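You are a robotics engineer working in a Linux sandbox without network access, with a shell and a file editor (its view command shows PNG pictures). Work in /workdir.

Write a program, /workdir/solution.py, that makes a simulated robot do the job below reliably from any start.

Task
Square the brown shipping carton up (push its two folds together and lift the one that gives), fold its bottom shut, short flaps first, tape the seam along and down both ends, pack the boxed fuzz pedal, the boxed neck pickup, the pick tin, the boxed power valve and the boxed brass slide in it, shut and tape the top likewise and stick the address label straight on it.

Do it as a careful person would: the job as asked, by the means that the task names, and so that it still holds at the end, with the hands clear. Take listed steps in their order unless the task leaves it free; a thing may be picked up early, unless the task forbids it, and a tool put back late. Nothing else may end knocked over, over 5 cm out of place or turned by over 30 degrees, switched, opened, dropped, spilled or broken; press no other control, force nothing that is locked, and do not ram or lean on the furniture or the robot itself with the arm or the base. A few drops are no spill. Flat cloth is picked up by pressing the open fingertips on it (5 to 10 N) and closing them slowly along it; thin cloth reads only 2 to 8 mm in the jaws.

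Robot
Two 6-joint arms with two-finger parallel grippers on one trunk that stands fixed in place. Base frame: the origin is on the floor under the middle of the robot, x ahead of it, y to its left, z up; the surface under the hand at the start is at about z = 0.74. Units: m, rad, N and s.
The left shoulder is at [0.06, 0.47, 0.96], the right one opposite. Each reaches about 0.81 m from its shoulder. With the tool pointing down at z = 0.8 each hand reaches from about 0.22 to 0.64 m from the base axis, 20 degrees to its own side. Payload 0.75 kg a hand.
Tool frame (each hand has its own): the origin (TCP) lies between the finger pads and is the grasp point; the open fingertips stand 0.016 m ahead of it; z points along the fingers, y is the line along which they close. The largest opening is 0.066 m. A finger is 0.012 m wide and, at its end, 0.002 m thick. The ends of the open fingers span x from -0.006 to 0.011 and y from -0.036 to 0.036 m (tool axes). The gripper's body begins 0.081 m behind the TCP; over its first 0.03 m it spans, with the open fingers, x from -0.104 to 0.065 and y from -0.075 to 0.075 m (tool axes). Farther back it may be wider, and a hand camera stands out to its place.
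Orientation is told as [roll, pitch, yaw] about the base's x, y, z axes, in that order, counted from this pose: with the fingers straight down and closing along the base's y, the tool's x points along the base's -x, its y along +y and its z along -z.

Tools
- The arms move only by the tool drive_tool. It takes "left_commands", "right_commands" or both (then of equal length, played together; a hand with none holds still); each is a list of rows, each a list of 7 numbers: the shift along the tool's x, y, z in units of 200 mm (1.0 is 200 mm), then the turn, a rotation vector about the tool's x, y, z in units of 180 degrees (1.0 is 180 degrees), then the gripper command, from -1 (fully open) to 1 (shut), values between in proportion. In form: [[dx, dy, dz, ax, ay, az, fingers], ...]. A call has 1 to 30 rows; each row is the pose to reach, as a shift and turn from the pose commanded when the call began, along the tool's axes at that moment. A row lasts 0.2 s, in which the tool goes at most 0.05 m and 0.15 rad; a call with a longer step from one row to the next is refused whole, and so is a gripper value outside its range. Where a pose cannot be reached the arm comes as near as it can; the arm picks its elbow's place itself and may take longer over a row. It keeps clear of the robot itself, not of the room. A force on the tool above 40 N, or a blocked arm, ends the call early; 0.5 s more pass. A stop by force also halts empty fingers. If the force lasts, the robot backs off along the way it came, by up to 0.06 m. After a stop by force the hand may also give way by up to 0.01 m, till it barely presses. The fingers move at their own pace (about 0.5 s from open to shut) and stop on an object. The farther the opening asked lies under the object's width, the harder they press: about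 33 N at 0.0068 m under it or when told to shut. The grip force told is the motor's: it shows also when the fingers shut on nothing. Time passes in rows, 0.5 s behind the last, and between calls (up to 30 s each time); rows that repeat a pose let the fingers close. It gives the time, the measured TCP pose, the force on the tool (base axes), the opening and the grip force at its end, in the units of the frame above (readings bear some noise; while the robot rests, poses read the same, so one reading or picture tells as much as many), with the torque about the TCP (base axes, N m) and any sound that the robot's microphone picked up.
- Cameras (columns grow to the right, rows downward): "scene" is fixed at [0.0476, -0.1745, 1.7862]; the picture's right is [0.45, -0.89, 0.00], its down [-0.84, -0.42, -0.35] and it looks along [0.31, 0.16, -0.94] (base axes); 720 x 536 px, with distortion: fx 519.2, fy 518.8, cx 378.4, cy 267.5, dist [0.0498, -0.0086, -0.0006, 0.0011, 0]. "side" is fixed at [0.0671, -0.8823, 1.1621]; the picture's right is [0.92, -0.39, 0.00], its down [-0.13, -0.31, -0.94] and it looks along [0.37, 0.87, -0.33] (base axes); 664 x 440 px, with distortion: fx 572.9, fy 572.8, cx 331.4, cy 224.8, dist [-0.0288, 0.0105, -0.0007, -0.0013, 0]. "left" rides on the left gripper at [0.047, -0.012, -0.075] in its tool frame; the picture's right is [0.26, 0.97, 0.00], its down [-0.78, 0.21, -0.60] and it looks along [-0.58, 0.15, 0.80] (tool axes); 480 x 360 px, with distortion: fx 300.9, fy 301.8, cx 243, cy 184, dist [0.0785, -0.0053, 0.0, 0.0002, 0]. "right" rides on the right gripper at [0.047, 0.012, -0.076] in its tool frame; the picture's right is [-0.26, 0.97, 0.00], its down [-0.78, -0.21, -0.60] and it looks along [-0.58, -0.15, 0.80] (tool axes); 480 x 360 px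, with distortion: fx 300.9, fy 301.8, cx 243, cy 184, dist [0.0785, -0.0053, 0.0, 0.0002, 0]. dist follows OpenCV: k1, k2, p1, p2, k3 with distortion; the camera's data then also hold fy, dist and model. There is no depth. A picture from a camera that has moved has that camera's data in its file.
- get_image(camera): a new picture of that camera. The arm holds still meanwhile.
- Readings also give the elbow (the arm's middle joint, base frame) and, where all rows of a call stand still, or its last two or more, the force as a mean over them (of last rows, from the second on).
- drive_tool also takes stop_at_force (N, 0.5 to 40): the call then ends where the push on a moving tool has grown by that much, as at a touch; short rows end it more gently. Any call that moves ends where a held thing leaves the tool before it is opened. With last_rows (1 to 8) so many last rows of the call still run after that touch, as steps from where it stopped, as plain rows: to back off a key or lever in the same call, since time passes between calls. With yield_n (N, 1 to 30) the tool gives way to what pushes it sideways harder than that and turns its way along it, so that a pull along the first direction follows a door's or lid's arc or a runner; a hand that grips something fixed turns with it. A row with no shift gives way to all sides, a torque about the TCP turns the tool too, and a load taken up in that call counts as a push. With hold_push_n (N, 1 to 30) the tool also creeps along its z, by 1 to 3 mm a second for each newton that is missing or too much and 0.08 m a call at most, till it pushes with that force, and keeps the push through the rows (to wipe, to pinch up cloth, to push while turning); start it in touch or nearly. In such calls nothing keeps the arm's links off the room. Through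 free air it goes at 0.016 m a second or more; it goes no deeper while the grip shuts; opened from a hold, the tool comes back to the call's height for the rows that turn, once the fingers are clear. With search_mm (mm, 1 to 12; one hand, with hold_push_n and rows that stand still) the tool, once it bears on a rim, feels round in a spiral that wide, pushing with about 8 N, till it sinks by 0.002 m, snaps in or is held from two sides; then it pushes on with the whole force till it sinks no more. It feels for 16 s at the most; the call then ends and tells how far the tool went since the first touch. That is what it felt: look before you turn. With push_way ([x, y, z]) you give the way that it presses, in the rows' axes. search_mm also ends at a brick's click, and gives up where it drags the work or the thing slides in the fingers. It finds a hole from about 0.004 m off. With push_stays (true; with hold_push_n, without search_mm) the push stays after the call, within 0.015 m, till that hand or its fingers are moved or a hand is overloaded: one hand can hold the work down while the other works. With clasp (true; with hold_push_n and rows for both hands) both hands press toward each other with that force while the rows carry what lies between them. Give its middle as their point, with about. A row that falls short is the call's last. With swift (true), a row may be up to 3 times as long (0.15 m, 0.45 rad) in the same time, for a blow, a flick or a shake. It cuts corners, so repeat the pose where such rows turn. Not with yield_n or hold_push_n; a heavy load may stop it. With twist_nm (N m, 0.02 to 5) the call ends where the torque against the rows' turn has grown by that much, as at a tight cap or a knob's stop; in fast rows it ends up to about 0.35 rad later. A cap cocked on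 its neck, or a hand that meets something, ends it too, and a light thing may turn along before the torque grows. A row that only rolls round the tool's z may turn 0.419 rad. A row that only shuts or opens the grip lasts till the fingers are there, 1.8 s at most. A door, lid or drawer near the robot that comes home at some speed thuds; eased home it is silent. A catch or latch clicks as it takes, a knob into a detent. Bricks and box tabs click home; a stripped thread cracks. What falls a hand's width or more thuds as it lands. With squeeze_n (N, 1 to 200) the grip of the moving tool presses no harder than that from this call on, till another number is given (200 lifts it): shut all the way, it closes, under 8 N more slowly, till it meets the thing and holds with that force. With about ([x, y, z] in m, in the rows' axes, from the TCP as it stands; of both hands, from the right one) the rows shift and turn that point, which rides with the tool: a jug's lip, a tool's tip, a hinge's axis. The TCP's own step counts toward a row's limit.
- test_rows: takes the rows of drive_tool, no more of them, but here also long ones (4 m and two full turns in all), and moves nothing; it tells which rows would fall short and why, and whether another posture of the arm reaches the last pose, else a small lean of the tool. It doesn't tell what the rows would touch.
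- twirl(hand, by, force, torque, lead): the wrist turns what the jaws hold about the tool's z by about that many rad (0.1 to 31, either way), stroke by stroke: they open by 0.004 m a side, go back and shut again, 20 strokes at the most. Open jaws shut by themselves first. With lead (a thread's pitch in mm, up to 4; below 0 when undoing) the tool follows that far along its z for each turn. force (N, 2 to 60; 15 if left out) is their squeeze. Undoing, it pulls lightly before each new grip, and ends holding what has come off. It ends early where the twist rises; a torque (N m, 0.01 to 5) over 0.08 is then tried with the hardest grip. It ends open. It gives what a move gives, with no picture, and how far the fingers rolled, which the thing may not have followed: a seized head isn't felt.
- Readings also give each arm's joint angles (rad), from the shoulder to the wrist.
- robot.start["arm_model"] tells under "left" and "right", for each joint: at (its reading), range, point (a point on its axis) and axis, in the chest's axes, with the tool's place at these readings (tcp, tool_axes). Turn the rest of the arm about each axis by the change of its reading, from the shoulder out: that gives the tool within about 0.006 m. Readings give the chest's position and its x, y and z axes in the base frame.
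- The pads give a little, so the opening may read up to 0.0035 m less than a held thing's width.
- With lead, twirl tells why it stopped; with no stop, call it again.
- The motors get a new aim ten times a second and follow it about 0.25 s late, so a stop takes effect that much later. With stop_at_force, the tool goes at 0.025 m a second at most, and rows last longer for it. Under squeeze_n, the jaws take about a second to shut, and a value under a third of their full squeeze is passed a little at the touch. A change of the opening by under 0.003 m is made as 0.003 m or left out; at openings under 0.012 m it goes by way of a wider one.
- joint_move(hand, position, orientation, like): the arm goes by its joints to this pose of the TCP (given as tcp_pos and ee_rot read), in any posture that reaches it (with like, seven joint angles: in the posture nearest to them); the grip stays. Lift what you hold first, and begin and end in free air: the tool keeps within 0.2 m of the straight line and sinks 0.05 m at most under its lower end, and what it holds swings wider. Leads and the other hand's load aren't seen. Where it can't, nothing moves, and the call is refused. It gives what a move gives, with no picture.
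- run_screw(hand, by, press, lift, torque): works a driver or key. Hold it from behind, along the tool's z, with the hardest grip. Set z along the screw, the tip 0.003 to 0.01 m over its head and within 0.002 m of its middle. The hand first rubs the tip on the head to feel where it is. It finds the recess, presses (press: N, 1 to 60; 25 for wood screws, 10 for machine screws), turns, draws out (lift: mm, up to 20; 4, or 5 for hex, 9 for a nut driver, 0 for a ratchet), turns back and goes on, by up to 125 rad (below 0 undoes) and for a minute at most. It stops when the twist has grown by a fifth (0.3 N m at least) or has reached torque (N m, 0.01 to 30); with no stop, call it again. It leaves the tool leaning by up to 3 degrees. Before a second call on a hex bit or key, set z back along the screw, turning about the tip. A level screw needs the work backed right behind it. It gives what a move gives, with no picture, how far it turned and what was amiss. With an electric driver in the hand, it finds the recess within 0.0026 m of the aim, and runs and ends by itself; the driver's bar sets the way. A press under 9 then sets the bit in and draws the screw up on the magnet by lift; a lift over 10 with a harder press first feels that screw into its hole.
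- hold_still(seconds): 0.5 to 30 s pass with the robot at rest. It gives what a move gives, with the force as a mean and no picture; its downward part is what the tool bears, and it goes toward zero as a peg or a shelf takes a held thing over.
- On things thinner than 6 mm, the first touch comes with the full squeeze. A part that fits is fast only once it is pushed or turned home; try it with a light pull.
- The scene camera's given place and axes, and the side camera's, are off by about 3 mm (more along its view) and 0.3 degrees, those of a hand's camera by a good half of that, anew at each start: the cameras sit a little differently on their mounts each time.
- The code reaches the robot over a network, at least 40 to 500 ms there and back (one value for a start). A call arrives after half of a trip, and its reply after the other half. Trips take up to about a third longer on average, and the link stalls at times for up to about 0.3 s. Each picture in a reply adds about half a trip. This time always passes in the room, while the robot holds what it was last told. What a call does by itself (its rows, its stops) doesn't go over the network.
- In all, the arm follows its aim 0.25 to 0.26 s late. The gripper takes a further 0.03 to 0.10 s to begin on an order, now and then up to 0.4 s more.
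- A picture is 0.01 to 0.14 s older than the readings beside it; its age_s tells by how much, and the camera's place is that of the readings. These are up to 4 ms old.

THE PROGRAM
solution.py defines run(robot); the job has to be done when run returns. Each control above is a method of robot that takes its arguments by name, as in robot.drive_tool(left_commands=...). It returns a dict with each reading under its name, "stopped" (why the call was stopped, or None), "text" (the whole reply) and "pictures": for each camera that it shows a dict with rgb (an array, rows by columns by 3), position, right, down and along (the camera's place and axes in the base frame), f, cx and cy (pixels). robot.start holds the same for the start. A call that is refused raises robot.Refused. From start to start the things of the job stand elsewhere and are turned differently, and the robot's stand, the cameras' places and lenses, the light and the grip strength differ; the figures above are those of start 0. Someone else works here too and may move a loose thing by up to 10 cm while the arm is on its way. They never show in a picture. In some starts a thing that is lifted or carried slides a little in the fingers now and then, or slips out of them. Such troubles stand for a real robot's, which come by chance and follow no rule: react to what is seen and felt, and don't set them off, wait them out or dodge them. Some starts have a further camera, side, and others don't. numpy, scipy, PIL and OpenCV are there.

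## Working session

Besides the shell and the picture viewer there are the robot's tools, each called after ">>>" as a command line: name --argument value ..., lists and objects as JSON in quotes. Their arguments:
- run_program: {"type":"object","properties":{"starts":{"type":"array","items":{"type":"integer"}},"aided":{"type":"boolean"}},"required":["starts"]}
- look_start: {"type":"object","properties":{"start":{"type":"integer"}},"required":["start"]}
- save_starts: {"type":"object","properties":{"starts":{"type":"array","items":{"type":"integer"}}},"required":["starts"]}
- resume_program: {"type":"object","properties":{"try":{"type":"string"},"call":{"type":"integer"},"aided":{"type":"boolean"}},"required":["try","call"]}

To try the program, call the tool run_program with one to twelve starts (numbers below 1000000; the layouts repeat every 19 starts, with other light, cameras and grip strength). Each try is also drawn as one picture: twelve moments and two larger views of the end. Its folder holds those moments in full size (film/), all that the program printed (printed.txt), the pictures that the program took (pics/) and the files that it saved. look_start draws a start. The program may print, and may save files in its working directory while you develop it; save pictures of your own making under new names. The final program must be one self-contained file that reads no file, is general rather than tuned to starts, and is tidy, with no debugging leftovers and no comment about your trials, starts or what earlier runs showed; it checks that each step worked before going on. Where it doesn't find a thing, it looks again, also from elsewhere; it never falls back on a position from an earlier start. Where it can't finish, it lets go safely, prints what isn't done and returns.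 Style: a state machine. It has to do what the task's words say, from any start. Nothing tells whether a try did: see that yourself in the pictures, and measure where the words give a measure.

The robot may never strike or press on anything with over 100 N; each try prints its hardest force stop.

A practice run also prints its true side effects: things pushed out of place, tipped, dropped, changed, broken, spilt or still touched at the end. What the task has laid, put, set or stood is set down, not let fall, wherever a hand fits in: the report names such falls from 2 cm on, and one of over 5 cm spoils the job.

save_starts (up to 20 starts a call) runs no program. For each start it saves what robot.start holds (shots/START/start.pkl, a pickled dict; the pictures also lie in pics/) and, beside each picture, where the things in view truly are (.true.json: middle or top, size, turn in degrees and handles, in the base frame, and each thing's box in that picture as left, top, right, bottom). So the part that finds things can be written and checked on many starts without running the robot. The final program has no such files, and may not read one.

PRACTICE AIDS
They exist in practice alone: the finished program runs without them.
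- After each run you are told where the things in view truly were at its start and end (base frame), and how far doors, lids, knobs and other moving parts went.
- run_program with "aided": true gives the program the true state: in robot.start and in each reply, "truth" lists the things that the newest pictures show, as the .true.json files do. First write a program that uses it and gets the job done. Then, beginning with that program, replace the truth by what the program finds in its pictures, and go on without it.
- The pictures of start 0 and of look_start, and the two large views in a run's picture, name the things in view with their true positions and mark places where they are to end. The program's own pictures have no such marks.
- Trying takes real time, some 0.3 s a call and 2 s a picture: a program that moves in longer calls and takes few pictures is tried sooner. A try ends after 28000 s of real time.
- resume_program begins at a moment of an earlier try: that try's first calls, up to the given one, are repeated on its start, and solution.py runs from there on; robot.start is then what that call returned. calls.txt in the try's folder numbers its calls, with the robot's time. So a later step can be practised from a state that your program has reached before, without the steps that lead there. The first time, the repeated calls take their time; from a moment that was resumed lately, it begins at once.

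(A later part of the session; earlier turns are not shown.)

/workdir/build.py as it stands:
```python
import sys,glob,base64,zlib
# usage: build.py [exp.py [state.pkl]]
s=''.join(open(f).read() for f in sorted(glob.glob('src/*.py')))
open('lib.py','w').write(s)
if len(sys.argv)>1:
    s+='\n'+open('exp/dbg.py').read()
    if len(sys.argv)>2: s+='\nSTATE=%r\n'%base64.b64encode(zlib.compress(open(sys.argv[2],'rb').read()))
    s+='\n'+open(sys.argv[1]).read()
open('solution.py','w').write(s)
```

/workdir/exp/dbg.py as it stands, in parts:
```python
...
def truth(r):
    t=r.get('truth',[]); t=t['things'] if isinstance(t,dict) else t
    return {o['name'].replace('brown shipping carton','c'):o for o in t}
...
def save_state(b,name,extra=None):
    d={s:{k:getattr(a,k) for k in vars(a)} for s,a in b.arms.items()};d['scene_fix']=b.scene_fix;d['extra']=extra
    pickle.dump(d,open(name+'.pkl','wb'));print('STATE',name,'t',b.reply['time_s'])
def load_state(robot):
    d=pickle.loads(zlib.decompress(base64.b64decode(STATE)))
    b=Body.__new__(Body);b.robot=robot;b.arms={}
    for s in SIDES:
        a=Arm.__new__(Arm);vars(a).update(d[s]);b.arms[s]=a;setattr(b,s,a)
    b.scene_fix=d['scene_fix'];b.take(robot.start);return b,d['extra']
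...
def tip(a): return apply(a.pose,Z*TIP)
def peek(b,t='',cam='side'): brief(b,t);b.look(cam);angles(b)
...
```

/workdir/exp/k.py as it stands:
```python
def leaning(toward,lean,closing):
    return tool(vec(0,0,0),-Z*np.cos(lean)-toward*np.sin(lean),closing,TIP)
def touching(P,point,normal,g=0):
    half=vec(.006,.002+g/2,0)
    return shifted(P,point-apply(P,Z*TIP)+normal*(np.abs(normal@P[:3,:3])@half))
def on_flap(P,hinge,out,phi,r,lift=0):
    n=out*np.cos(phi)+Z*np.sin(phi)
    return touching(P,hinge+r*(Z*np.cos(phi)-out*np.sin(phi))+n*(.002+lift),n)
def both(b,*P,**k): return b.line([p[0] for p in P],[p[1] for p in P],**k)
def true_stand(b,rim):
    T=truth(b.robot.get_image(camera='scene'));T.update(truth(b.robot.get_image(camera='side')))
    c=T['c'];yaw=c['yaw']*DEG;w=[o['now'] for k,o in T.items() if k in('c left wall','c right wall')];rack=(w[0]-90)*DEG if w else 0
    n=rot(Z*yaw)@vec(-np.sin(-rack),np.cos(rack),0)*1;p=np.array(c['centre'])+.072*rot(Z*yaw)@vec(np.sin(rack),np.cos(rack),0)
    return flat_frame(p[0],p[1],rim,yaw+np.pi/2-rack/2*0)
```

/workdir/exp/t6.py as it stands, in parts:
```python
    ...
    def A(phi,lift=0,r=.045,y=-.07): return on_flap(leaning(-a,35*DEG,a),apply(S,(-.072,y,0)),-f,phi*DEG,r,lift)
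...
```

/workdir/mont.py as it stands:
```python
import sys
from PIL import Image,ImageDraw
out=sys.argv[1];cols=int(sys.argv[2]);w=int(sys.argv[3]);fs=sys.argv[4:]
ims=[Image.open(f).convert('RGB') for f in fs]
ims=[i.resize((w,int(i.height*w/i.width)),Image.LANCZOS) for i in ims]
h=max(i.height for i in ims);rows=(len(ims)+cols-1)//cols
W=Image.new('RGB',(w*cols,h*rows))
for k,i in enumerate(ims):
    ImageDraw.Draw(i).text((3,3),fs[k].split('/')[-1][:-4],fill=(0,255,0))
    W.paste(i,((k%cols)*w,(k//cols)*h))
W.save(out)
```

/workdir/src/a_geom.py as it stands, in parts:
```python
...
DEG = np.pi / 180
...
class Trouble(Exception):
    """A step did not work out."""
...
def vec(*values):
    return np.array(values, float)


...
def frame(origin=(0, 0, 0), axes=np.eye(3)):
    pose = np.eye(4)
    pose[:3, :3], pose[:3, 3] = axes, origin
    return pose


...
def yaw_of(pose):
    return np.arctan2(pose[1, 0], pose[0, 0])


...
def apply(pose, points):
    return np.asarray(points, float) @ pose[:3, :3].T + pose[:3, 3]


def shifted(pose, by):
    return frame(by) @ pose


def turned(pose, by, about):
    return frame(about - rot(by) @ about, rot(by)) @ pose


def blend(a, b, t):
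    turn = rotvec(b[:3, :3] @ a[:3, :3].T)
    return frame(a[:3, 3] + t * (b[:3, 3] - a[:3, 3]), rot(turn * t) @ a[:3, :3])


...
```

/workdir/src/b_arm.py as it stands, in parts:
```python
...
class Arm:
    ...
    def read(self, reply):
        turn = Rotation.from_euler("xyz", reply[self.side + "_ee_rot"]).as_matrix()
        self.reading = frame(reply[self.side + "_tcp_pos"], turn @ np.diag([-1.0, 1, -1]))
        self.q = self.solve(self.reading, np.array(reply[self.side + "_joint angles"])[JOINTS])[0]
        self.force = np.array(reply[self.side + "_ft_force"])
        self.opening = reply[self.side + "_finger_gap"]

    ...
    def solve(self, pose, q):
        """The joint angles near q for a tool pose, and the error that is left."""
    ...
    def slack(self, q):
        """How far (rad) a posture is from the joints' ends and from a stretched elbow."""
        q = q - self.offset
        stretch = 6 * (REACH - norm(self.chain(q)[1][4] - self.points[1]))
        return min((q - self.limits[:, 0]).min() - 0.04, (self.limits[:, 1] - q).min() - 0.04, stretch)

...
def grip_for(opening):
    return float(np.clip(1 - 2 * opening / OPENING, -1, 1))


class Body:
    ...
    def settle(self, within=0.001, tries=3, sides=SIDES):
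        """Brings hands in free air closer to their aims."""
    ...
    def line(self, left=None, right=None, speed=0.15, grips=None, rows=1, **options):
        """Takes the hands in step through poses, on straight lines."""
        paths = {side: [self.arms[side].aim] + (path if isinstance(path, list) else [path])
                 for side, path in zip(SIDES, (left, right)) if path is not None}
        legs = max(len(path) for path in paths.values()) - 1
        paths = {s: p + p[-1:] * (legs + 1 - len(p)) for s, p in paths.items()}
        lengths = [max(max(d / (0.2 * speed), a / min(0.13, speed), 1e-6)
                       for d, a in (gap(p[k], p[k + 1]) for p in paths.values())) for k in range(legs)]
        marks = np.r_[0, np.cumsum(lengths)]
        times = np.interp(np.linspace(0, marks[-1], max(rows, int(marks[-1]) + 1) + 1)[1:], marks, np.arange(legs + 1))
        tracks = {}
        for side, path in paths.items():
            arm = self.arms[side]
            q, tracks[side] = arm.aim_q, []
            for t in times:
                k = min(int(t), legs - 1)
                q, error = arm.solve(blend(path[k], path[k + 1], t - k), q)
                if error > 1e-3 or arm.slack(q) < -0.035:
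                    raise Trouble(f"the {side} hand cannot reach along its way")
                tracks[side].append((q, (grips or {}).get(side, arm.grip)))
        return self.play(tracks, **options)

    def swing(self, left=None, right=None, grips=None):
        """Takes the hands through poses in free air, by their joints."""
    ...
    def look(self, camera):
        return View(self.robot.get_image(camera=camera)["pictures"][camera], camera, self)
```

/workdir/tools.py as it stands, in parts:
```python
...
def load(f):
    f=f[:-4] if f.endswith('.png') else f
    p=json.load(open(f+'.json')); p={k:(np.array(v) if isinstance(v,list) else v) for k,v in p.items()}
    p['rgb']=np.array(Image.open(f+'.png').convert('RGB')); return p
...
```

```bash
cd /workdir && ls runs/035_start11/pics | tail -5; ls runs/040_start11/pics | tail -12; cat runs/040_start11/printed.txt | head -40
```

```text
073_side.png
075_side.json
075_side.png
076_scene.json
076_scene.png
113_side.json
113_side.png
116_side.json
116_side.png
119_side.json
119_side.png
122_side.json
122_side.png
124_side.json
124_side.png
125_scene.json
125_scene.png
[ 0.383 -0.061  0.912] 3.999999999999993
112 t 76.5   | l tip [0.393 0.    0.902] F [1.2 0.4 6.5] | r tip [ 0.398 -0.121  0.899] F [0.7 0.4 6. ]
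     backB=-1 backW=93 frontB=-1 leftB=100 leftW=87 rightB=105 rightW=87 | ([0.314, -0.06, 0.861], -85.0, 90)
[ 0.384 -0.051  0.912] 4.999999999999995
astride t 85.0   | l tip [0.307 0.006 0.97 ] F [ 1.8 -2.3 -1.6] | r tip [ 0.404 -0.116  0.896] F [-3.  -1.   2.6]
     backB=-1 backW=93 frontB=-1 leftB=50 leftW=87 rightB=107 rightW=87 | ([0.313, -0.061, 0.861], -85.0, 90)
down t 87.0   | l tip [0.307 0.002 0.916] F [ 1.7 -1.3  5. ] | r tip [ 0.404 -0.116  0.896] F [-2.6 -0.2  2.3]
     backB=-1 backW=93 frontB=-1 leftB=78 leftW=87 rightB=107 rightW=87 | ([0.313, -0.061, 0.861], -85.0, 90)
  ! 90.5 stopped in row 13 (left hand) : the held thing left the tool; the commanded pose is now the measured one
tilted t 90.5 stopped in row 13 (left hand): the held thing left the tool; the comma  | l tip [0.309 0.001 0.92 ] F [-0.5  0.   0.9] | r tip [ 0.405 -0.116  0.896] F [-1.9 -0.4  1.3]
     backB=-1 backW=90 frontB=33 leftB=84 leftW=90 rightB=106 rightW=90 | ([0.313, -0.065, 0.861], -86.0, 90)
STATE t6a t 90.5
on t 93.8   | l tip [0.31  0.001 0.92 ] F [ 0.3 -0.9  0.2] | r tip [ 0.342 -0.121  0.95 ] F [-5.9 -2.7  1. ]
     backB=-1 backW=90 frontB=33 leftB=84 leftW=90 rightB=85 rightW=90 | ([0.317, -0.065, 0.862], -85.0, 90)
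out t 95.7   | l tip [0.354 0.06  0.961] F [-0.3 -0.3 -3.9] | r tip [ 0.347 -0.123  0.949] F [-3.9 -1.8 -0.5]
     backB=-1 backW=91 frontB=14 leftB=82 leftW=89 rightB=73 rightW=89 | ([0.329, 0.008, 0.861], -99.0, 90)
A90 t 97.9   | l tip [0.354 0.06  0.962] F [ 2.6 -1.7 -1.9] | r tip [ 0.361 -0.126  0.905] F [0.2 1.2 2.4]
     backB=-1 backW=91 frontB=14 leftB=82 leftW=89 rightB=73 rightW=89 | ([0.329, 0.008, 0.861], -99.0, 90)
behind t 103.0   | l tip [0.489 0.045 0.953] F [-3.3 10.2  0. ] | r tip [ 0.365 -0.133  0.902] F [-1.  -4.3  1.8]
     backB=1 backW=90 frontB=6 leftB=63 leftW=90 rightB=62 rightW=90 | ([0.507, -0.026, 0.861], -157.0, 51)
B90 t 106.0   | l tip [0.446 0.056 0.908] F [ 8.3 13.1  5.1] | r tip [ 0.364 -0.14   0.897] F [ -4.7 -11.8   3. ]
     backB=2 backW=89 frontB=5 leftB=50 leftW=91 rightB=62 rightT=1 rightW=91 | ([0.484, -0.028, 0.834], -139.0, 39)
STATE t6b t 106.0
  ! 108.6 stopped in row 7 (left hand) : the held thing left the tool; the commanded pose is now the measured one
yawed t 108.6 stopped in row 7 (left hand): the held thing left the tool; the comman  | l tip [0.331 0.006 0.903] F [-0.1  0.  -0.5] | r tip [ 0.427 -0.118  0.903] F [ 1.1 -0.3 -0.9]
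     backT=1 backW=90 frontB=5 leftB=49 rightB=62 rightT=1 rightW=90 | ([0.501, -0.014, 0.742], -104.0, 0)
off t 110.5   | l tip [ 0.327 -0.002  0.98 ] F [ 0.5 -0.5 -2.2] | r tip [ 0.441 -0.101  0.979] F [-4.7 -4.4 -2. ]
     backT=1 backW=90 frontB=5 leftB=49 rightB=62 rightT=1 rightW=90 | ([0.501, -0.014, 0.742], -104.0, 0)
STATE t6 t 110.5
 t 110.5   | l tip [ 0.327 -0.002  0.98 ] F [ 0.5 -0.5 -2.2] | r tip [ 0.441 -0.101  0.979] F [-4.7 -4.4 -2. ]
     backT=1 backW=90 frontB=5 leftB=49 rightB=62 rightT=1 rightW=90 | ([0.501, -0.014, 0.742], -104.0, 0)
```

View /workdir/start0/pics/000_side.png

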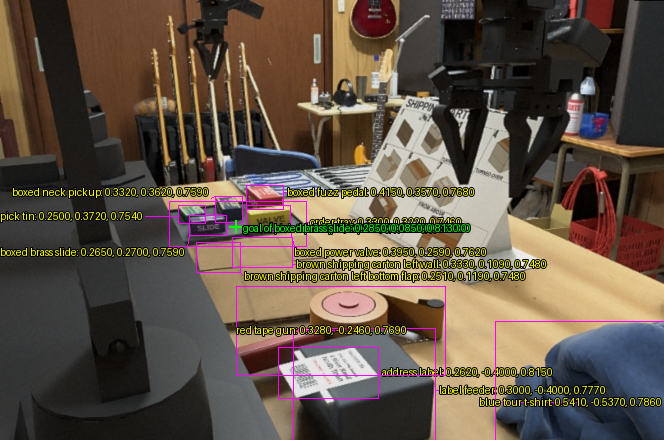

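View /workdir/start0/pics/000_scene.png

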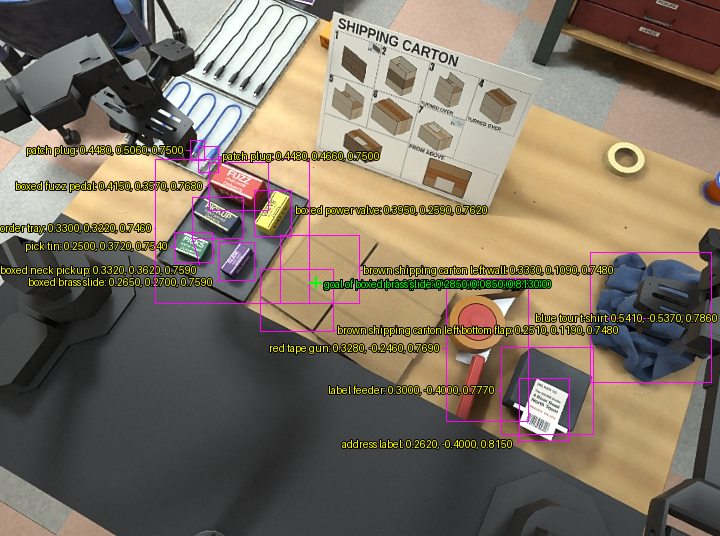

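```bash
cd /workdir && python3 - <<'E'
s=open('src/b_arm.py').read()
old='''            q, tracks[side] = arm.aim_q, []
            for t in times:
                k = min(int(t), legs - 1)
                q, error = arm.solve(blend(path[k], path[k + 1], t - k), q)
                if error > 1e-3 or arm.slack(q) < -0.035:
                    raise Trouble(f"the {side} hand cannot reach along its way")
                tracks[side].append((q, (grips or {}).get(side, arm.grip)))
'''
new='''            q, tracks[side] = arm.aim_q, []
            grip = (grips or {}).get(side, arm.grip)
            grip = [arm.grip] + grip if isinstance(grip, list) else [grip]
            for t in times:
                k = min(int(t), legs - 1)
                q, error = arm.solve(blend(path[k], path[k + 1], t - k), q)
                if error > 1e-3 or arm.slack(q) < -0.035:
                    raise Trouble(f"the {side} hand cannot reach along its way")
                tracks[side].append((q, float(np.interp(t, np.arange(len(grip)), grip))))
'''
assert old in s
open('src/b_arm.py','w').write(s.replace(old,new))
s=open('exp/k.py').read()
s=s.replace("vec(np.sin(rack),np.cos(rack),0)","vec(-np.sin(rack),np.cos(rack),0)")
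open('exp/k.py','w').write(s)
E
cat exp/k.py - > exp/t7.py <<'E'
def run(robot):
    b,e=load_state(robot)
    S=true_stand(b,.912);f,a=S[:3,0],S[:3,1];print(S[:3,3],yaw_of(S)/DEG)
    LEAN=35*DEG
    def F(phi,lift=0,r=.035,g=.062): return [on_flap(leaning(s*a,LEAN,-s*f),apply(S,(-.025,s*.102,-.004)),s*a,phi*DEG,r,lift)@frame((0,s*g/2,0)) for s in(1,-1)]
    def I(psi,g,z): return [turned(touching(leaning(s*a,LEAN,-s*f),apply(S,(-.025,s*.069,z)),Z)@frame((0,s*g/2,0)),a*psi*DEG,apply(S,(-.025,0,z+.003))) for s in(1,-1)]
    def O(phi,psi,g,r=.036,lift=0):
        return [on_flap(turned(leaning(s*a,LEAN,-s*f),a*psi*DEG,0*a),apply(S,(-.072,s*.069,0)),-f,phi*DEG,r,lift)@frame((0,-s*g/2,0)) for s in(1,-1)]
    G=lambda *g:dict(left=[grip_for(v) for v in g],right=[grip_for(v) for v in g])
    b.line(shifted(b.left.aim,Z*.15+a*.05),shifted(b.right.aim,Z*.15-a*.05),free=True)
    b.swing(*[shifted(p,Z*.05) for p in F(0,.08)],grips=dict(left=grip_for(.062),right=grip_for(.062)))
    both(b,F(0,.03),free=True);b.settle();peek(b,'pre')
    if both(b,*[F(p) for p in range(0,43,14)],speed=.06,pushes=dict(left=-a*2-Z,right=a*2-Z)): return
    peek(b,'42')
    down=dict(left=-Z*3,right=-Z*3)
    if both(b,*[F(p) for p in range(56,113,14)],speed=.08,pushes=down): return
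    peek(b,'112');save_state(b,'t7a',S)
    both(b,I(15,.062,-.012),I(30,.062,-.010),speed=.12,pushes=down);peek(b,'30')
    both(b,I(45,.05,-.008),I(48,.04,-.005),I(50,.033,-.003),speed=.08,grips=G(.05,.04,.033),pushes=down);peek(b,'50')
    both(b,O(55,38,.04),O(62,25,.045),O(70,10,.05),speed=.1,grips=G(.04,.045,.05),pushes=down);peek(b,'70')
    both(b,O(90,0,.055),speed=.06,grips=G(.055),pushes=down);peek(b,'90');save_state(b,'t7b',S)
    peek(b,'','scene')
E
python3 build.py exp/t7.py t1.pkl && python3 dry.py
```

```text
dry ok: 22 s, 12 callscall 2 left near singular: q4 2 jump 8 [ 44.  -2. 110.  29.  50. 117.]
call 2 right near singular: q4 2 jump 11 [ 18.  -8. 117.  38.  67.  90.]
```

>>> resume_program --try "035_start11" --call 62 --aided true

```text
start 11: the program ran to its end; ended at 87 s after 23 calls; force stops 0; side effects: mo carton is still touched; mo carton left bottom is still touched; picture: runs/041_start11/film.png
truly, at the start (base frame, m): brown shipping carton middle [0.384, 0.023, 0.742], turned -85.0 degrees; boxed fuzz pedal middle [0.515, 0.307, 0.768], turned -88.0 degrees; brown shipping carton inside top [0.339, 0.019, 0.813], turned -85.0 degrees; boxed neck pickup middle [0.432, 0.312, 0.759], turned -93.0 degrees; pick tin middle [0.35, 0.322, 0.754], turned -85.0 degrees; boxed power valve middle [0.495, 0.209, 0.762], turned 1.0 degrees; boxed brass slide middle [0.365, 0.22, 0.759], turned -4.0 degrees; address label middle [0.362, -0.45, 0.815], turned -90.0 degrees; brown shipping carton back bottom flap middle [0.309, -0.124, 0.751], turned to 0.0 degrees (shut 90.0, open 0.0); order tray middle [0.43, 0.272, 0.746], turned -90.0 degrees; brown shipping carton right bottom flap middle [0.316, -0.153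, 0.744], turned to -0.0 degrees (shut 90.0, open 0.0); brown shipping carton front bottom flap middle [0.298, 0.016, 0.742], turned to 0.0 degrees (shut 90.0, open 0.0); brown shipping carton back wall middle [0.395, -0.117, 0.751], turned to 178.0 degrees (shut 90.0, open 0.0); brown shipping carton left bottom flap middle [0.299, 0.046, 0.748], turned to 0.0 degrees (shut 90.0, open 0.0); brown shipping carton left wall middle [0.381, 0.053, 0.748], turned to 2.0 degrees (shut 90.0, open 0.0); brown shipping carton left top flap middle [0.463, 0.06, 0.748], turned to 0.0 degrees (shut 90.0, open 0.0)
truly, at the end (base frame, m): brown shipping carton middle [0.361, -0.075, 0.884], turned -66.0 degrees; boxed fuzz pedal middle [0.515, 0.307, 0.768], turned -88.0 degrees; brown shipping carton inside top [0.438, -0.041, 0.884], turned -66.0 degrees; boxed neck pickup middle [0.432, 0.312, 0.759], turned -93.0 degrees; pick tin middle [0.35, 0.322, 0.754], turned -85.0 degrees; boxed power valve middle [0.495, 0.209, 0.762], turned 1.0 degrees; boxed brass slide middle [0.365, 0.22, 0.759], turned -4.0 degrees; address label middle [0.362, -0.45, 0.815], turned -90.0 degrees; brown shipping carton left bottom flap middle [0.415, -0.007, 0.933], turned to 3.6 degrees (shut 90.0, open 0.0); brown shipping carton left wall middle [0.375, -0.023, 0.862], turned to 31.9 degrees (shut 90.0, open 0.0); brown shipping carton front bottom flap middle [0.402, -0.057, 0.957], turned to -1.5 degrees (shut 90.0, open 0.0); brown shipping carton right wall middle [0.455, -0.209, 0.864], turned to 31.9 degrees (shut 90.0, open 0.0); brown shipping carton back wall middle [0.469, -0.157, 0.842], turned to 148.1 degrees (shut 90.0, open 0.0); brown shipping carton right bottom flap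 middle [0.495, -0.191, 0.933], turned to 1.5 degrees (shut 90.0, open 0.0); brown shipping carton back bottom flap middle [0.512, -0.139, 0.915], turned to -0.9 degrees (shut 90.0, open 0.0); brown shipping carton front top flap middle [0.319, -0.094, 0.811], turned to 0.4 degrees (shut 90.0, open 0.0)
truly, parts that move: brown shipping carton back bottom flap turns from 90 (shut) to 0 (open) degrees: 0 at the start, -3.7 to 0 on the way, -0.9 at the end; brown shipping carton right bottom flap turns from 90 (shut) to 0 (open) degrees: -0 at the start, -0 to 8.1 on the way, 1.5 at the end; brown shipping carton front bottom flap turns from 90 (shut) to 0 (open) degrees: 0 at the start, -3 to 5.1 on the way, -1.5 at the end; brown shipping carton back wall turns from 90 (shut) to 0 (open) degrees: 178 at the start, 93.2 to 178 on the way, 148.1 at the end; brown shipping carton left bottom flap turns from 90 (shut) to 0 (open) degrees: 0 at the start, -2.8 to 6.3 on the way, 3.6 at the end; brown shipping carton left wall turns from 90 (shut) to 0 (open) degrees: 2 at the start, 2 to 86.8 on the way, 31.9 at the end; brown shipping carton left top flap turns from 90 (shut) to 0 (open) degrees: 0 at the start, 0 to 0 on the way, 0 at the end; brown shipping carton right wall turns from 90 (shut) to 0 (open) degrees: 86.8 at the start, 22.5 to 86.8 on the way, 31.9 at the end
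[ 0.384 -0.069  0.912] 3.999999999999993
pre t 73.9   | l tip [0.318 0.065 0.943] F [-2.2  3.3 -1. ] | r tip [ 0.339 -0.211  0.944] F [ 3.2  2.1 -0.4]
     leftW=87 rightW=87 | ([0.312, -0.07, 0.861], -86.0, 90)
42 t 75.6   | l tip [0.323 0.01  0.934] F [-3.2  7.7  0.3] | r tip [ 0.338 -0.158  0.935] F [-1.5 -6.5  1.2]
     backB=-4 backW=134 frontB=-3 leftB=6 leftW=46 rightB=8 rightW=46 | ([0.33, -0.063, 0.861], -66.0, 90)
112 t 76.9   | l tip [ 0.329 -0.004  0.9  ] F [1.5 3.8 7.6] | r tip [ 0.334 -0.141  0.897] F [ 0.8 -1.8  3. ]
     backB=-1 backW=153 leftB=2 leftW=27 rightB=2 rightW=27 | ([0.334, -0.05, 0.861], -63.0, 90)
STATE t7a t 76.9
30 t 78.6   | l tip [0.332 0.    0.912] F [-4.9  6.  -1.1] | r tip [ 0.337 -0.144  0.916] F [-5.9 -2.3  0.3]
     backW=153 frontB=5 leftB=-3 leftW=27 rightB=2 rightW=27 | ([0.339, -0.062, 0.882], -53.0, 115)
  ! 81.0 stopped in row 5 (left hand) : the held thing left the tool; the commanded pose is now the measured one
50 t 81.8   | l tip [0.343 0.001 0.913] F [ 6.7 -5.6 -3. ] | r tip [ 0.353 -0.142  0.919] F [ 5.7  2.8 -1.6]
     backB=-1 backW=158 frontB=2 leftW=22 rightB=2 rightW=22 | ([0.32, -0.072, 0.89], -68.0, 145)
70 t 84.5   | l tip [0.365 0.003 0.917] F [ 5.  -4.5 -1.1] | r tip [ 0.368 -0.14   0.92 ] F [2.4 3.1 0. ]
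     backB=-1 backW=147 frontB=-1 leftB=3 leftW=33 rightB=2 rightW=33 | ([0.351, -0.075, 0.891], -68.0, 127)
90 t 86.3   | l tip [0.371 0.003 0.911] F [ 4.7 -4.2 -0.4] | r tip [ 0.376 -0.139  0.912] F [ 4.9  3.  -0.9]
     backB=-1 backW=148 frontB=-2 leftB=4 leftW=32 rightB=2 rightW=32 | ([0.361, -0.075, 0.884], -66.0, 122)
STATE t7b t 86.3
 t 86.3   | l tip [0.371 0.003 0.911] F [ 4.7 -4.2 -0.4] | r tip [ 0.376 -0.139  0.912] F [ 4.9  3.  -0.9]
     backB=-1 backW=148 frontB=-2 leftB=4 leftW=32 rightB=2 rightW=32 | ([0.361, -0.075, 0.884], -66.0, 122)
```

```bash
cd /workdir && python3 - <<'E'
import json,glob
seen={}
for f in glob.glob('shots/11/pics/*.true.json')+glob.glob('shots/0/pics/*.true.json'):
    d=json.load(open(f)); d=d['things'] if isinstance(d,dict) and 'things' in d else d
    for o in d:
        if 'carton' in o['name'] and o['name'] not in seen: seen[o['name']]=o
for k,o in seen.items(): print({a:b for a,b in o.items() if a not in('box',)})
E
for r in 036 037 038 039; do echo == $r; head -14 runs/${r}_start11/printed.txt | cut -c1-170; done
```

```text
{'name': 'brown shipping carton', 'centre': [0.384, 0.023, 0.742], 'size': [0.2, 0.101, 0.004], 'yaw': -85.0, 'tilt': 0, 'foot_top_z': [0.74, 0.743]}
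{'name': 'brown shipping carton inside', 'top': [0.339, 0.019, 0.813], 'size': [0.188, 0.128], 'yaw': -85.0}
{'name': 'brown shipping carton back bottom flap', 'centre': [0.309, -0.124, 0.751], 'handles': [[0.285, -0.158, 0.751]], 'moves': 'turns', 'axis': [0.08, -1.0, 0.0], 'pivot': [0.345, -0.121, 0.751], 'now': 0.0, 'shut_open': [90.0, 0.0]}
{'name': 'brown shipping carton right bottom flap', 'centre': [0.316, -0.153, 0.744], 'handles': [[0.287, -0.134, 0.743]], 'moves': 'turns', 'axis': [-0.08, 1.0, -0.03], 'pivot': [0.351, -0.15, 0.744], 'now': -0.0, 'shut_open': [90.0, 0.0]}
{'name': 'brown shipping carton front bottom flap', 'centre': [0.298, 0.016, 0.742], 'handles': [[0.268, 0.046, 0.742]], 'moves': 'turns', 'axis': [-0.08, 1.0, 0.0], 'pivot': [0.333, 0.019, 0.742], 'now': 0.0, 'shut_open': [90.0, 0.0]}
{'name': 'brown shipping carton back wall', 'centre': [0.395, -0.117, 0.751], 'moves': 'turns', 'axis': [-1.0, -0.08, 0.0], 'pivot': [0.404, -0.216, 0.749], 'now': 178.0, 'shut_open': [90.0, 0.0]}
{'name': 'brown shipping carton left bottom flap', 'centre': [0.299, 0.046, 0.748], 'handles': [[0.274, 0.021, 0.749]], 'moves': 'turns', 'axis': [0.08, -1.0, 0.03], 'pivot': [0.334, 0.049, 0.748], 'now': 0.0, 'shut_open': [90.0, 0.0]}
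{'name': 'brown shipping carton left wall', 'centre': [0.381, 0.053, 0.748], 'moves': 'turns', 'axis': [-1.0, -0.08, 0.0], 'pivot': [0.387, -0.017, 0.749], 'now': 2.0, 'shut_open': [90.0, 0.0]}
{'name': 'brown shipping carton left top flap', 'centre': [0.463, 0.06, 0.748], 'handles': [[0.49, 0.062, 0.748]], 'moves': 'turns', 'axis': [-0.08, 1.0, -0.03], 'pivot': [0.428, 0.057, 0.748], 'now': 0.0, 'shut_open': [90.0, 0.0]}
== 036
(0, 15, 30) t 67.4   | l tip [0.389 0.021 0.952] F [-2.8  8.2  0.9] | r tip [ 0.397 -0.157  0.951] F [-4.5 -7.6  0.9]
     backW=95 leftB=18 leftW=85 rightB=18 rightW=85 | ([0.312, -0.066, 0.861], -85.0, 90)
(45, 60, 75) t 68.7   | l tip [ 0.393 -0.006  0.93 ] F [-3.4  9.   7.4] | r tip [ 0.399 -0.132  0.931] F [ 0.6 -5.5  7.3]
     backB=-3 backW=94 frontB=-3 leftB=63 leftW=86 rightB=61 rightW=86 | ([0.313, -0.068, 0.861], -85.0, 90)
(90,) t 69.9   | l tip [ 0.396 -0.01   0.92 ] F [1.4 5.5 7.7] | r tip [ 0.399 -0.128  0.921] F [ 0.3 -6.9  9.4]
     backB=-2 backW=93 frontB=-2 leftB=79 leftW=87 rightB=80 rightW=87 | ([0.315, -0.07, 0.861], -85.0, 90)
(105,) t 70.8   | l tip [ 0.383 -0.018  0.907] F [-3.6  2.9  3.4] | r tip [ 0.388 -0.117  0.907] F [-3.5 -1.5  3.2]
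     backB=-1 backW=93 frontB=-2 leftB=98 leftW=87 rightB=99 rightW=87 | ([0.311, -0.07, 0.861], -85.0, 90)
(122,) t 71.8   | l tip [ 0.385 -0.019  0.905] F [ 1.6 -2.5 14.1] | r tip [ 0.392 -0.117  0.905] F [ 1.1  0.8 17.3]
     backB=-1 backW=93 frontB=1 leftB=100 leftW=87 rightB=101 rightW=87 | ([0.312, -0.07, 0.861], -85.0, 90)
off t 73.7   | l tip [0.378 0.047 0.973] F [ 3.2 -4.3  0.5] | r tip [ 0.392 -0.182  0.973] F [ 4.3  1.7 -0.3]
     backB=-1 backW=93 frontB=1 leftB=52 leftW=87 rightB=53 rightW=87 | ([0.312, -0.07, 0.861], -85.0, 90)
STATE t2 t 73.7
 t 73.7   | l tip [0.378 0.047 0.973] F [ 3.2 -4.3  0.5] | r tip [ 0.392 -0.182  0.973] F [ 4.3  1.7 -0.3]
== 037
[[-0.454 -0.89  -0.047  0.332]
 [-0.677  0.31   0.668 -0.178]
 [-0.579  0.335 -0.743  0.981]
 [ 0.     0.     0.     1.   ]]
(0, 15, 30) t 68.6   | l tip [0.357 0.018 0.952] F [-2.6  8.8  0.2] | r tip [ 0.336 -0.147  0.964] F [-2.4 -8.2  0.5]
     backW=94 leftB=20 leftW=86 rightB=19 rightW=86 | ([0.312, -0.069, 0.861], -86.0, 90)
(45, 60, 75) t 69.9   | l tip [ 0.36 -0.01  0.93] F [-3.4  8.8  4.8] | r tip [ 0.337 -0.121  0.941] F [ 1.5 -4.7  6.6]
     backB=-1 backW=94 frontB=-1 leftB=65 leftW=86 rightB=64 rightW=86 | ([0.313, -0.069, 0.861], -86.0, 90)
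(90, 98) t 71.0   | l tip [ 0.36  -0.015  0.913] F [1.3 2.4 5.9] | r tip [ 0.334 -0.113  0.923] F [ 2.4 -0.4  5.4]
     backB=-2 backW=93 frontB=-2 leftB=91 leftW=87 rightB=94 rightW=87 | ([0.312, -0.069, 0.861], -86.0, 90)
slid t 73.7   | l tip [ 0.403 -0.021  0.918] F [-6.8  4.   2.3] | r tip [ 0.325 -0.112  0.911] F [-0.4  1.2  4.4]
     backB=-2 backW=87 frontB=-1 leftB=84 leftW=93 rightB=107 rightW=93 | ([0.337, -0.069, 0.861], -98.0, 90)
swap t 75.0   | l tip [ 0.406 -0.017  0.897] F [ 0.1 -3.4  5.8] | r tip [ 0.33  -0.106  0.927] F [-0.2  0.4 -1.3]
     backB=-2 backW=88 frontB=-1 leftB=116 leftW=92 rightB=90 rightW=92 | ([0.338, -0.069, 0.861], -98.0, 90)
== 038
(0, 15, 30) t 74.8   | l tip [0.384 0.024 0.944] F [-4.8  9.9  1.2] | r tip [ 0.399 -0.163  0.945] F [-4.3 -8.6  2.4]
     backW=93 leftB=15 leftW=87 rightB=15 rightW=87 | ([0.318, -0.07, 0.861], -86.0, 90)
(45, 60, 75) t 76.1   | l tip [ 0.385 -0.002  0.925] F [-3.4  7.4  3.6] | r tip [ 0.398 -0.137  0.924] F [ 2.7 -3.7  6. ]
     backW=93 leftB=63 leftW=88 rightB=66 rightW=88 | ([0.318, -0.07, 0.861], -86.0, 90)
(90, 105, 120) t 77.2   | l tip [ 0.382 -0.006  0.899] F [ 2.9 -3.1  5.9] | r tip [ 0.395 -0.133  0.896] F [1.7 0.3 6.1]
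     backW=93 leftB=105 leftW=87 rightB=111 rightW=87 | ([0.315, -0.07, 0.861], -86.0, 90)
(135,) t 78.1   | l tip [ 0.38  -0.003  0.891] F [ 3.6 -7.5  1.6] | r tip [ 0.392 -0.135  0.887] F [-0.4  1.8  6.1]
     backW=93 leftB=117 leftW=87 rightB=123 rightW=87 | ([0.313, -0.07, 0.861], -86.0, 90)
push t 79.3   | l tip [ 0.379 -0.001  0.889] F [ 2.2 -7.6  3.8] | r tip [ 0.392 -0.137  0.883] F [1.  3.8 8.2]
     backW=93 leftB=121 leftW=87 rightB=129 rightW=87 | ([0.313, -0.07, 0.861], -86.0, 90)
off t 81.0   | l tip [0.377 0.028 0.959] F [ 4.2 -5.4 -0.2] | r tip [ 0.39  -0.165  0.958] F [ 4.1  3.2 -1.2]
     backW=93 leftB=64 leftW=87 rightB=68 rightW=87 | ([0.313, -0.07, 0.861], -86.0, 90)
pre t 85.4   | l tip [ 0.279 -0.062  0.962] F [-1.9  4.6 -1.1] | r tip [ 0.489 -0.072  0.962] F [-5.1 -2.9 -1.7]
     backT=1 backW=93 leftB=64 leftW=87 rightB=68 rightW=87 | ([0.313, -0.07, 0.861], -86.0, 90)
== 039
120 t 76.4   | l tip [ 0.396 -0.006  0.895] F [ 0.9 -1.8  5.8] | r tip [ 0.404 -0.13   0.894] F [0.8 0.8 5.5]
     backW=93 leftB=109 leftW=87 rightB=112 rightW=87 | ([0.314, -0.069, 0.861], -85.0, 90)
astride t 83.8   | l tip [ 0.392 -0.01   0.908] F [ 1.2  0.  -0.7] | r tip [ 0.316 -0.139  0.97 ] F [-3.1 -2.8 -1.5]
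     backW=93 leftB=90 leftW=87 rightB=57 rightW=87 | ([0.31, -0.07, 0.861], -86.0, 90)
down t 86.3   | l tip [ 0.392 -0.01   0.909] F [1.2 0.4 0.6] | r tip [ 0.32  -0.136  0.916] F [1.6 1.5 4.3]
     backW=92 leftB=89 leftW=88 rightB=80 rightW=88 | ([0.308, -0.07, 0.861], -87.0, 90)
tilted t 89.6   | l tip [ 0.392 -0.01   0.909] F [ 1.1 -1.4  0.1] | r tip [ 0.318 -0.135  0.918] F [-2.6  0.5  5.4]
     backW=93 frontB=29 leftB=88 leftW=87 rightB=87 rightW=87 | ([0.314, -0.072, 0.861], -84.0, 90)
pinched t 90.9   | l tip [ 0.39  -0.012  0.91 ] F [ 2.6 -1.5 -0.1] | r tip [ 0.323 -0.137  0.915] F [-0.3  1.3 -3.5]
     backW=93 frontB=40 leftB=89 leftW=87 rightB=86 rightW=87 | ([0.313, -0.075, 0.865], -83.0, 91)
STATE t5a t 90.9
behind t 93.2   | l tip [0.475 0.009 0.958] F [-4.8  5.2 -1.6] | r tip [ 0.325 -0.136  0.919] F [ 2.   0.8 -1. ]
     backB=1 backW=93 frontB=39 leftB=88 leftW=87 rightB=86 rightW=87 | ([0.314, -0.074, 0.868], -84.0, 92)
B90 t 96.3   | l tip [0.429 0.017 0.915] F [6.9 2.1 7.2] | r tip [ 0.32  -0.137  0.918] F [-2.6 -0.4 -1.2]
```

```bash
cd /workdir && cat exp/k.py - > exp/m1.py <<'E'
def ang(b):
    b.look('side');T=truth(b.seen);b.look('scene');T.update(truth(b.seen))
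    return {k[2:].replace(' flap','').replace(' bottom','B').replace(' wall','W'):o['now'] for k,o in T.items() if 'now' in o}
def run(robot):
    b,e=load_state(robot)
    S=true_stand(b,.912);f,a=S[:3,0],S[:3,1]
    def F(phi,lift=0,r=.05,up=0): return [shifted(on_flap(leaning(s*a,30*DEG,a),apply(S,(0,s*.102,-.004)),s*a,phi*DEG,r,lift),Z*up) for s in(1,-1)]
    b.line(shifted(b.left.aim,Z*.15+a*.05),shifted(b.right.aim,Z*.15-a*.05),free=True)
    b.swing(*[shifted(p,Z*.05) for p in F(0,.08)],grips=dict(left=1,right=1))
    seq=[-5,2,6,10,15,20,28,38,50,65,80,95,110,100,90,80,70,60,70,80,90,100]
    base=[]
    both(b,F(0,.03,up=.085),free=True);b.settle()
    for p in seq:
        both(b,F(p,up=.085),speed=.06,rows=2);base.append([x.force.copy() for x in b.arms.values()])
    both(b,F(0,.06,up=.085),F(0,.06),F(0,.03),free=True);b.settle()
    for p,B in zip(seq,base):
        both(b,F(p),speed=.06,rows=2);A=ang(b);o=''
        for arm,f0,s,k in zip(b.arms.values(),B,(1,-1),('leftB','rightB')):
            d=arm.force-f0;ph=A.get(k,0)*DEG;n=s*a*np.cos(ph)+Z*np.sin(ph);t=Z*np.cos(ph)-s*a*np.sin(ph)
            r=(tip(arm)-apply(S,(0,s*.102,-.004)))@t
            o+=' | %4.0f Fn %4.1f Ft %4.1f M %.2f'%(ph/DEG,d@n,d@t,d@n*r)
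        print('%4d'%p,o,A.get('leftW'))
E
python3 build.py exp/m1.py t1.pkl && python3 dry.py
```

```text
dry ok: 67 s, 54 callscall 2 left near singular: q4 0 jump 14 [40.  7. 94. 22. 61. 30.]
call 2 right near singular: q4 0 jump 26 [ 19.   2. 100.  31.  72.   6.]
```

>>> resume_program --try "035_start11" --call 62 --aided true

```text
start 11: the program ran to its end; ended at 128 s after 101 calls; force stops 0; side effects: mo carton left bottom is still touched; mo carton right bottom is still touched; picture: runs/042_start11/film.png
truly, at the start (base frame, m): brown shipping carton middle [0.384, 0.023, 0.742], turned -85.0 degrees; boxed fuzz pedal middle [0.515, 0.307, 0.768], turned -88.0 degrees; brown shipping carton inside top [0.339, 0.019, 0.813], turned -85.0 degrees; boxed neck pickup middle [0.432, 0.312, 0.759], turned -93.0 degrees; pick tin middle [0.35, 0.322, 0.754], turned -85.0 degrees; boxed power valve middle [0.495, 0.209, 0.762], turned 1.0 degrees; boxed brass slide middle [0.365, 0.22, 0.759], turned -4.0 degrees; address label middle [0.362, -0.45, 0.815], turned -90.0 degrees; brown shipping carton back bottom flap middle [0.309, -0.124, 0.751], turned to 0.0 degrees (shut 90.0, open 0.0); order tray middle [0.43, 0.272, 0.746], turned -90.0 degrees; brown shipping carton right bottom flap middle [0.316, -0.153, 0.744], turned to -0.0 degrees (shut 90.0, open 0.0); brown shipping carton front bottom flap middle [0.298, 0.016, 0.742], turned to 0.0 degrees (shut 90.0, open 0.0); brown shipping carton back wall middle [0.395, -0.117, 0.751], turned to 178.0 degrees (shut 90.0, open 0.0); brown shipping carton left bottom flap middle [0.299, 0.046, 0.748], turned to 0.0 degrees (shut 90.0, open 0.0); brown shipping carton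 left wall middle [0.381, 0.053, 0.748], turned to 2.0 degrees (shut 90.0, open 0.0); brown shipping carton left top flap middle [0.463, 0.06, 0.748], turned to 0.0 degrees (shut 90.0, open 0.0)
truly, at the end (base frame, m): brown shipping carton middle [0.312, -0.068, 0.861], turned -86.0 degrees; boxed fuzz pedal middle [0.515, 0.307, 0.768], turned -88.0 degrees; brown shipping carton inside top [0.384, -0.063, 0.906], turned -86.0 degrees; boxed neck pickup middle [0.432, 0.312, 0.759], turned -93.0 degrees; pick tin middle [0.35, 0.322, 0.754], turned -85.0 degrees; boxed power valve middle [0.495, 0.209, 0.762], turned 1.0 degrees; boxed brass slide middle [0.365, 0.22, 0.759], turned -4.0 degrees; address label middle [0.362, -0.45, 0.815], turned -90.0 degrees; brown shipping carton right bottom flap middle [0.39, -0.133, 0.905], turned to 95.7 degrees (shut 90.0, open 0.0); brown shipping carton left bottom flap middle [0.378, 0.0, 0.907], turned to 92.2 degrees (shut 90.0, open 0.0); brown shipping carton right wall middle [0.391, -0.168, 0.861], turned to 87.2 degrees (shut 90.0, open 0.0); brown shipping carton left wall middle [0.377, 0.035, 0.861], turned to 87.2 degrees (shut 90.0, open 0.0); brown shipping carton back bottom flap middle [0.457, -0.064, 0.948], turned to -1.2 degrees (shut 90.0, open 0.0); brown shipping carton front bottom flap middle [0.312, -0.068, 0.948], turned to -1.0 degrees (shut 90.0, open 0.0); brown shipping carton back wall middle [0.456, -0.065, 0.861], turned to 92.8 degrees (shut 90.0, open 0.0); brown shipping carton left top flap middle [0.377, 0.035, 0.779], turned to 0.0 degrees (shut 90.0, open 0.0)
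truly, parts that move: brown shipping carton back bottom flap turns from 90 (shut) to 0 (open) degrees: 0 at the start, -1.2 to 0 on the way, -1.2 at the end; brown shipping carton right bottom flap turns from 90 (shut) to 0 (open) degrees: -0 at the start, -0 to 104.7 on the way, 95.7 at the end; brown shipping carton front bottom flap turns from 90 (shut) to 0 (open) degrees: 0 at the start, -1 to 0 on the way, -1 at the end; brown shipping carton back wall turns from 90 (shut) to 0 (open) degrees: 178 at the start, 92.5 to 178 on the way, 92.8 at the end; brown shipping carton left bottom flap turns from 90 (shut) to 0 (open) degrees: 0 at the start, 0 to 99.8 on the way, 92.2 at the end; brown shipping carton left wall turns from 90 (shut) to 0 (open) degrees: 2 at the start, 2 to 87.5 on the way, 87.2 at the end; brown shipping carton left top flap turns from 90 (shut) to 0 (open) degrees: 0 at the start, 0 to 0 on the way, 0 at the end; brown shipping carton right wall turns from 90 (shut) to 0 (open) degrees: 86.8 at the start, 85.8 to 87.5 on the way, 87.2 at the end
  -5  |   -0 Fn -0.4 Ft  1.0 M -0.02 |   -0 Fn -0.2 Ft  1.6 M -0.01 86.8
   2  |   -0 Fn -1.5 Ft  0.9 M -0.07 |    0 Fn  0.5 Ft  1.5 M 0.03 86.3
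   6  |    2 Fn  1.5 Ft  1.5 M 0.07 |    2 Fn  0.5 Ft  1.2 M 0.03 85.8
  10  |    5 Fn  2.7 Ft  3.3 M 0.13 |    4 Fn  0.5 Ft  1.7 M 0.03 85.8
  15  |    9 Fn  3.3 Ft  1.5 M 0.16 |    7 Fn  2.6 Ft  3.2 M 0.13 85.8
  20  |   12 Fn  3.2 Ft  1.2 M 0.16 |   11 Fn  3.7 Ft  1.4 M 0.18 86.0
  28  |   18 Fn  4.6 Ft  2.5 M 0.22 |   16 Fn  3.9 Ft  3.1 M 0.18 86.0
  38  |   28 Fn  5.3 Ft  0.0 M 0.25 |   27 Fn  6.0 Ft  1.8 M 0.27 86.0
  50  |   41 Fn  6.0 Ft  0.7 M 0.29 |   40 Fn  4.9 Ft -2.8 M 0.22 86.0
  65  |   57 Fn  5.0 Ft -1.0 M 0.25 |   58 Fn  3.8 Ft -1.4 M 0.17 86.3
  80  |   71 Fn  2.7 Ft -5.7 M 0.14 |   73 Fn  4.9 Ft -3.2 M 0.22 86.9
  95  |   88 Fn  2.1 Ft -2.4 M 0.11 |   89 Fn  2.3 Ft -2.3 M 0.11 87.2
 110  |  100 Fn  2.7 Ft -6.6 M 0.14 |  105 Fn  3.7 Ft -0.9 M 0.17 87.2
 100  |   91 Fn  1.3 Ft  5.4 M 0.07 |   94 Fn  2.6 Ft -0.5 M 0.12 87.5
  90  |   83 Fn  1.8 Ft -0.8 M 0.09 |   86 Fn  2.1 Ft -1.4 M 0.10 87.4
  80  |   74 Fn  1.0 Ft -1.7 M 0.05 |   79 Fn  2.4 Ft -0.6 M 0.11 87.3
  70  |   66 Fn  1.0 Ft -1.5 M 0.05 |   68 Fn  0.4 Ft -0.3 M 0.02 87.3
  60  |   58 Fn -0.4 Ft  5.3 M -0.02 |   60 Fn  0.4 Ft -0.9 M 0.02 87.1
  70  |   67 Fn  0.3 Ft -5.7 M 0.01 |   67 Fn  1.6 Ft -0.1 M 0.08 86.9
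  80  |   74 Fn  2.1 Ft -0.3 M 0.11 |   76 Fn  2.1 Ft -1.4 M 0.10 87.0
  90  |   83 Fn  2.8 Ft -2.4 M 0.14 |   84 Fn  3.9 Ft -1.9 M 0.19 87.2
 100  |   92 Fn  3.6 Ft  0.0 M 0.18 |   96 Fn  1.2 Ft -3.0 M 0.06 87.2
```

```bash
cd /workdir && python3 - <<'E'
import json,glob
for f in glob.glob('shots/11/pics/000_scene.true.json'):
    d=json.load(open(f)); d=d['things'] if isinstance(d,dict) and 'things' in d else d
    for o in d:
        if 'gun' in o['name'] or 'label' in o['name']: print(o)
E
ls runs | head -20; ls runs/002*/pics | head -40; cat exp/cal.py | head -40
```

```text
{'name': 'address label', 'centre': [0.362, -0.45, 0.815], 'size': [0.06, 0.09, 0.0], 'yaw': -90.0, 'tilt': 0, 'foot_top_z': [0.814, 0.816], 'box': [612, 228, 657, 284]}
002_start0
003_start1
003_start8
004_start11
005_start11
006_start11
007_start11
008_start11
009_start11
010_start11
011_start11
011_start4
012_start11
013_start11
014_start11
015_start11
016_start11
017_start11
018_start11
019_start11
000_left.json
000_left.png
000_right.json
000_right.png
000_scene.json
000_scene.png
000_side.json
000_side.png
002_right.json
002_right.png
004_right.json
004_right.png
006_right.json
006_right.png
009_right.json
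009_right.png
012_right.json
012_right.png
013_side.json
013_side.png
014_scene.json
014_scene.png
016_right.json
016_right.png
017_side.json
017_side.png
021_right.json
021_right.png
023_right.json
023_right.png
024_side.json
024_side.png
027_left.json
027_left.png
028_side.json
028_side.png
def hand_points(pose):
    return apply(pose,[(0,.036,.016),(0,-.036,.016),(0,.075,-.09),(0,-.075,-.09),(-.115,0,-.1),(.065,0,-.08),(0,0,-.2)])
def run(robot):
    b=Body(robot);rng=np.random.default_rng(3);views=[]
    b.swing(*[tool(vec(.33,.47*s,1.05),-Z,Y) for s in(1,-1)]);views.append(b.look('scene'))
    plans={}
    for a in b.arms.values():
        L=[]
        while len(L)<16:
            c=[vec(.42,.3*a.sign,.76),vec(.42,.1*a.sign,.76),vec(.66,0,.83)][len(L)%3]
            along=unit(vec(rng.uniform(-.5,1),-a.sign*rng.uniform(-.3,1.5),-rng.uniform(.1,1)))
            Rm=rot(along*rng.uniform(-1.6,1.6))@tool(vec(0,0,0),along,np.cross(Z,along))[:3,:3]
            al=Rm@vec(-.58,0,.8)
            if al[2]>-.35: continue
            P=frame(c-al*rng.uniform(.28,.4)-Rm@vec(.047,0,-.075),Rm);q=a.posture(P)
            if q is None or a.slack(q)<.1 or q[4]<.35 or abs(q[3])>1.9: continue
            H=hand_points(P)
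            if H[:,2].min()<.93 or H[:,0].max()>.52 or (H[:,1]*a.sign).min()<.06 or H[:,0].min()<.12: continue
            L.append(q)
        o=[];cur=a.aim_q
        while L:
            k=int(np.argmin([np.abs(q-cur).max() for q in L]));cur=L.pop(k);o.append(cur)
        plans[a.side]=o
    log=[]
    for ql,qr in zip(plans['left'],plans['right']):
        s=b.swing(ql,qr)
        if s: show(b,s)
        views+= [b.look('left'),b.look('right')]
        log.append({a.side:(a.q,a.aim_q,a.force,np.array(b.reply[a.side+'_ft_torque'])) for a in b.arms.values()})
    pickle.dump(([vars(v) for v in views],log),open('views.pkl','wb'))
```

```bash
cd /workdir && python3 mont.py v/m.png 3 440 runs/002_start0/pics/00[2469]_right.png runs/002_start0/pics/012_right.png runs/002_start0/pics/016_right.png
```

```text
(no output)
```

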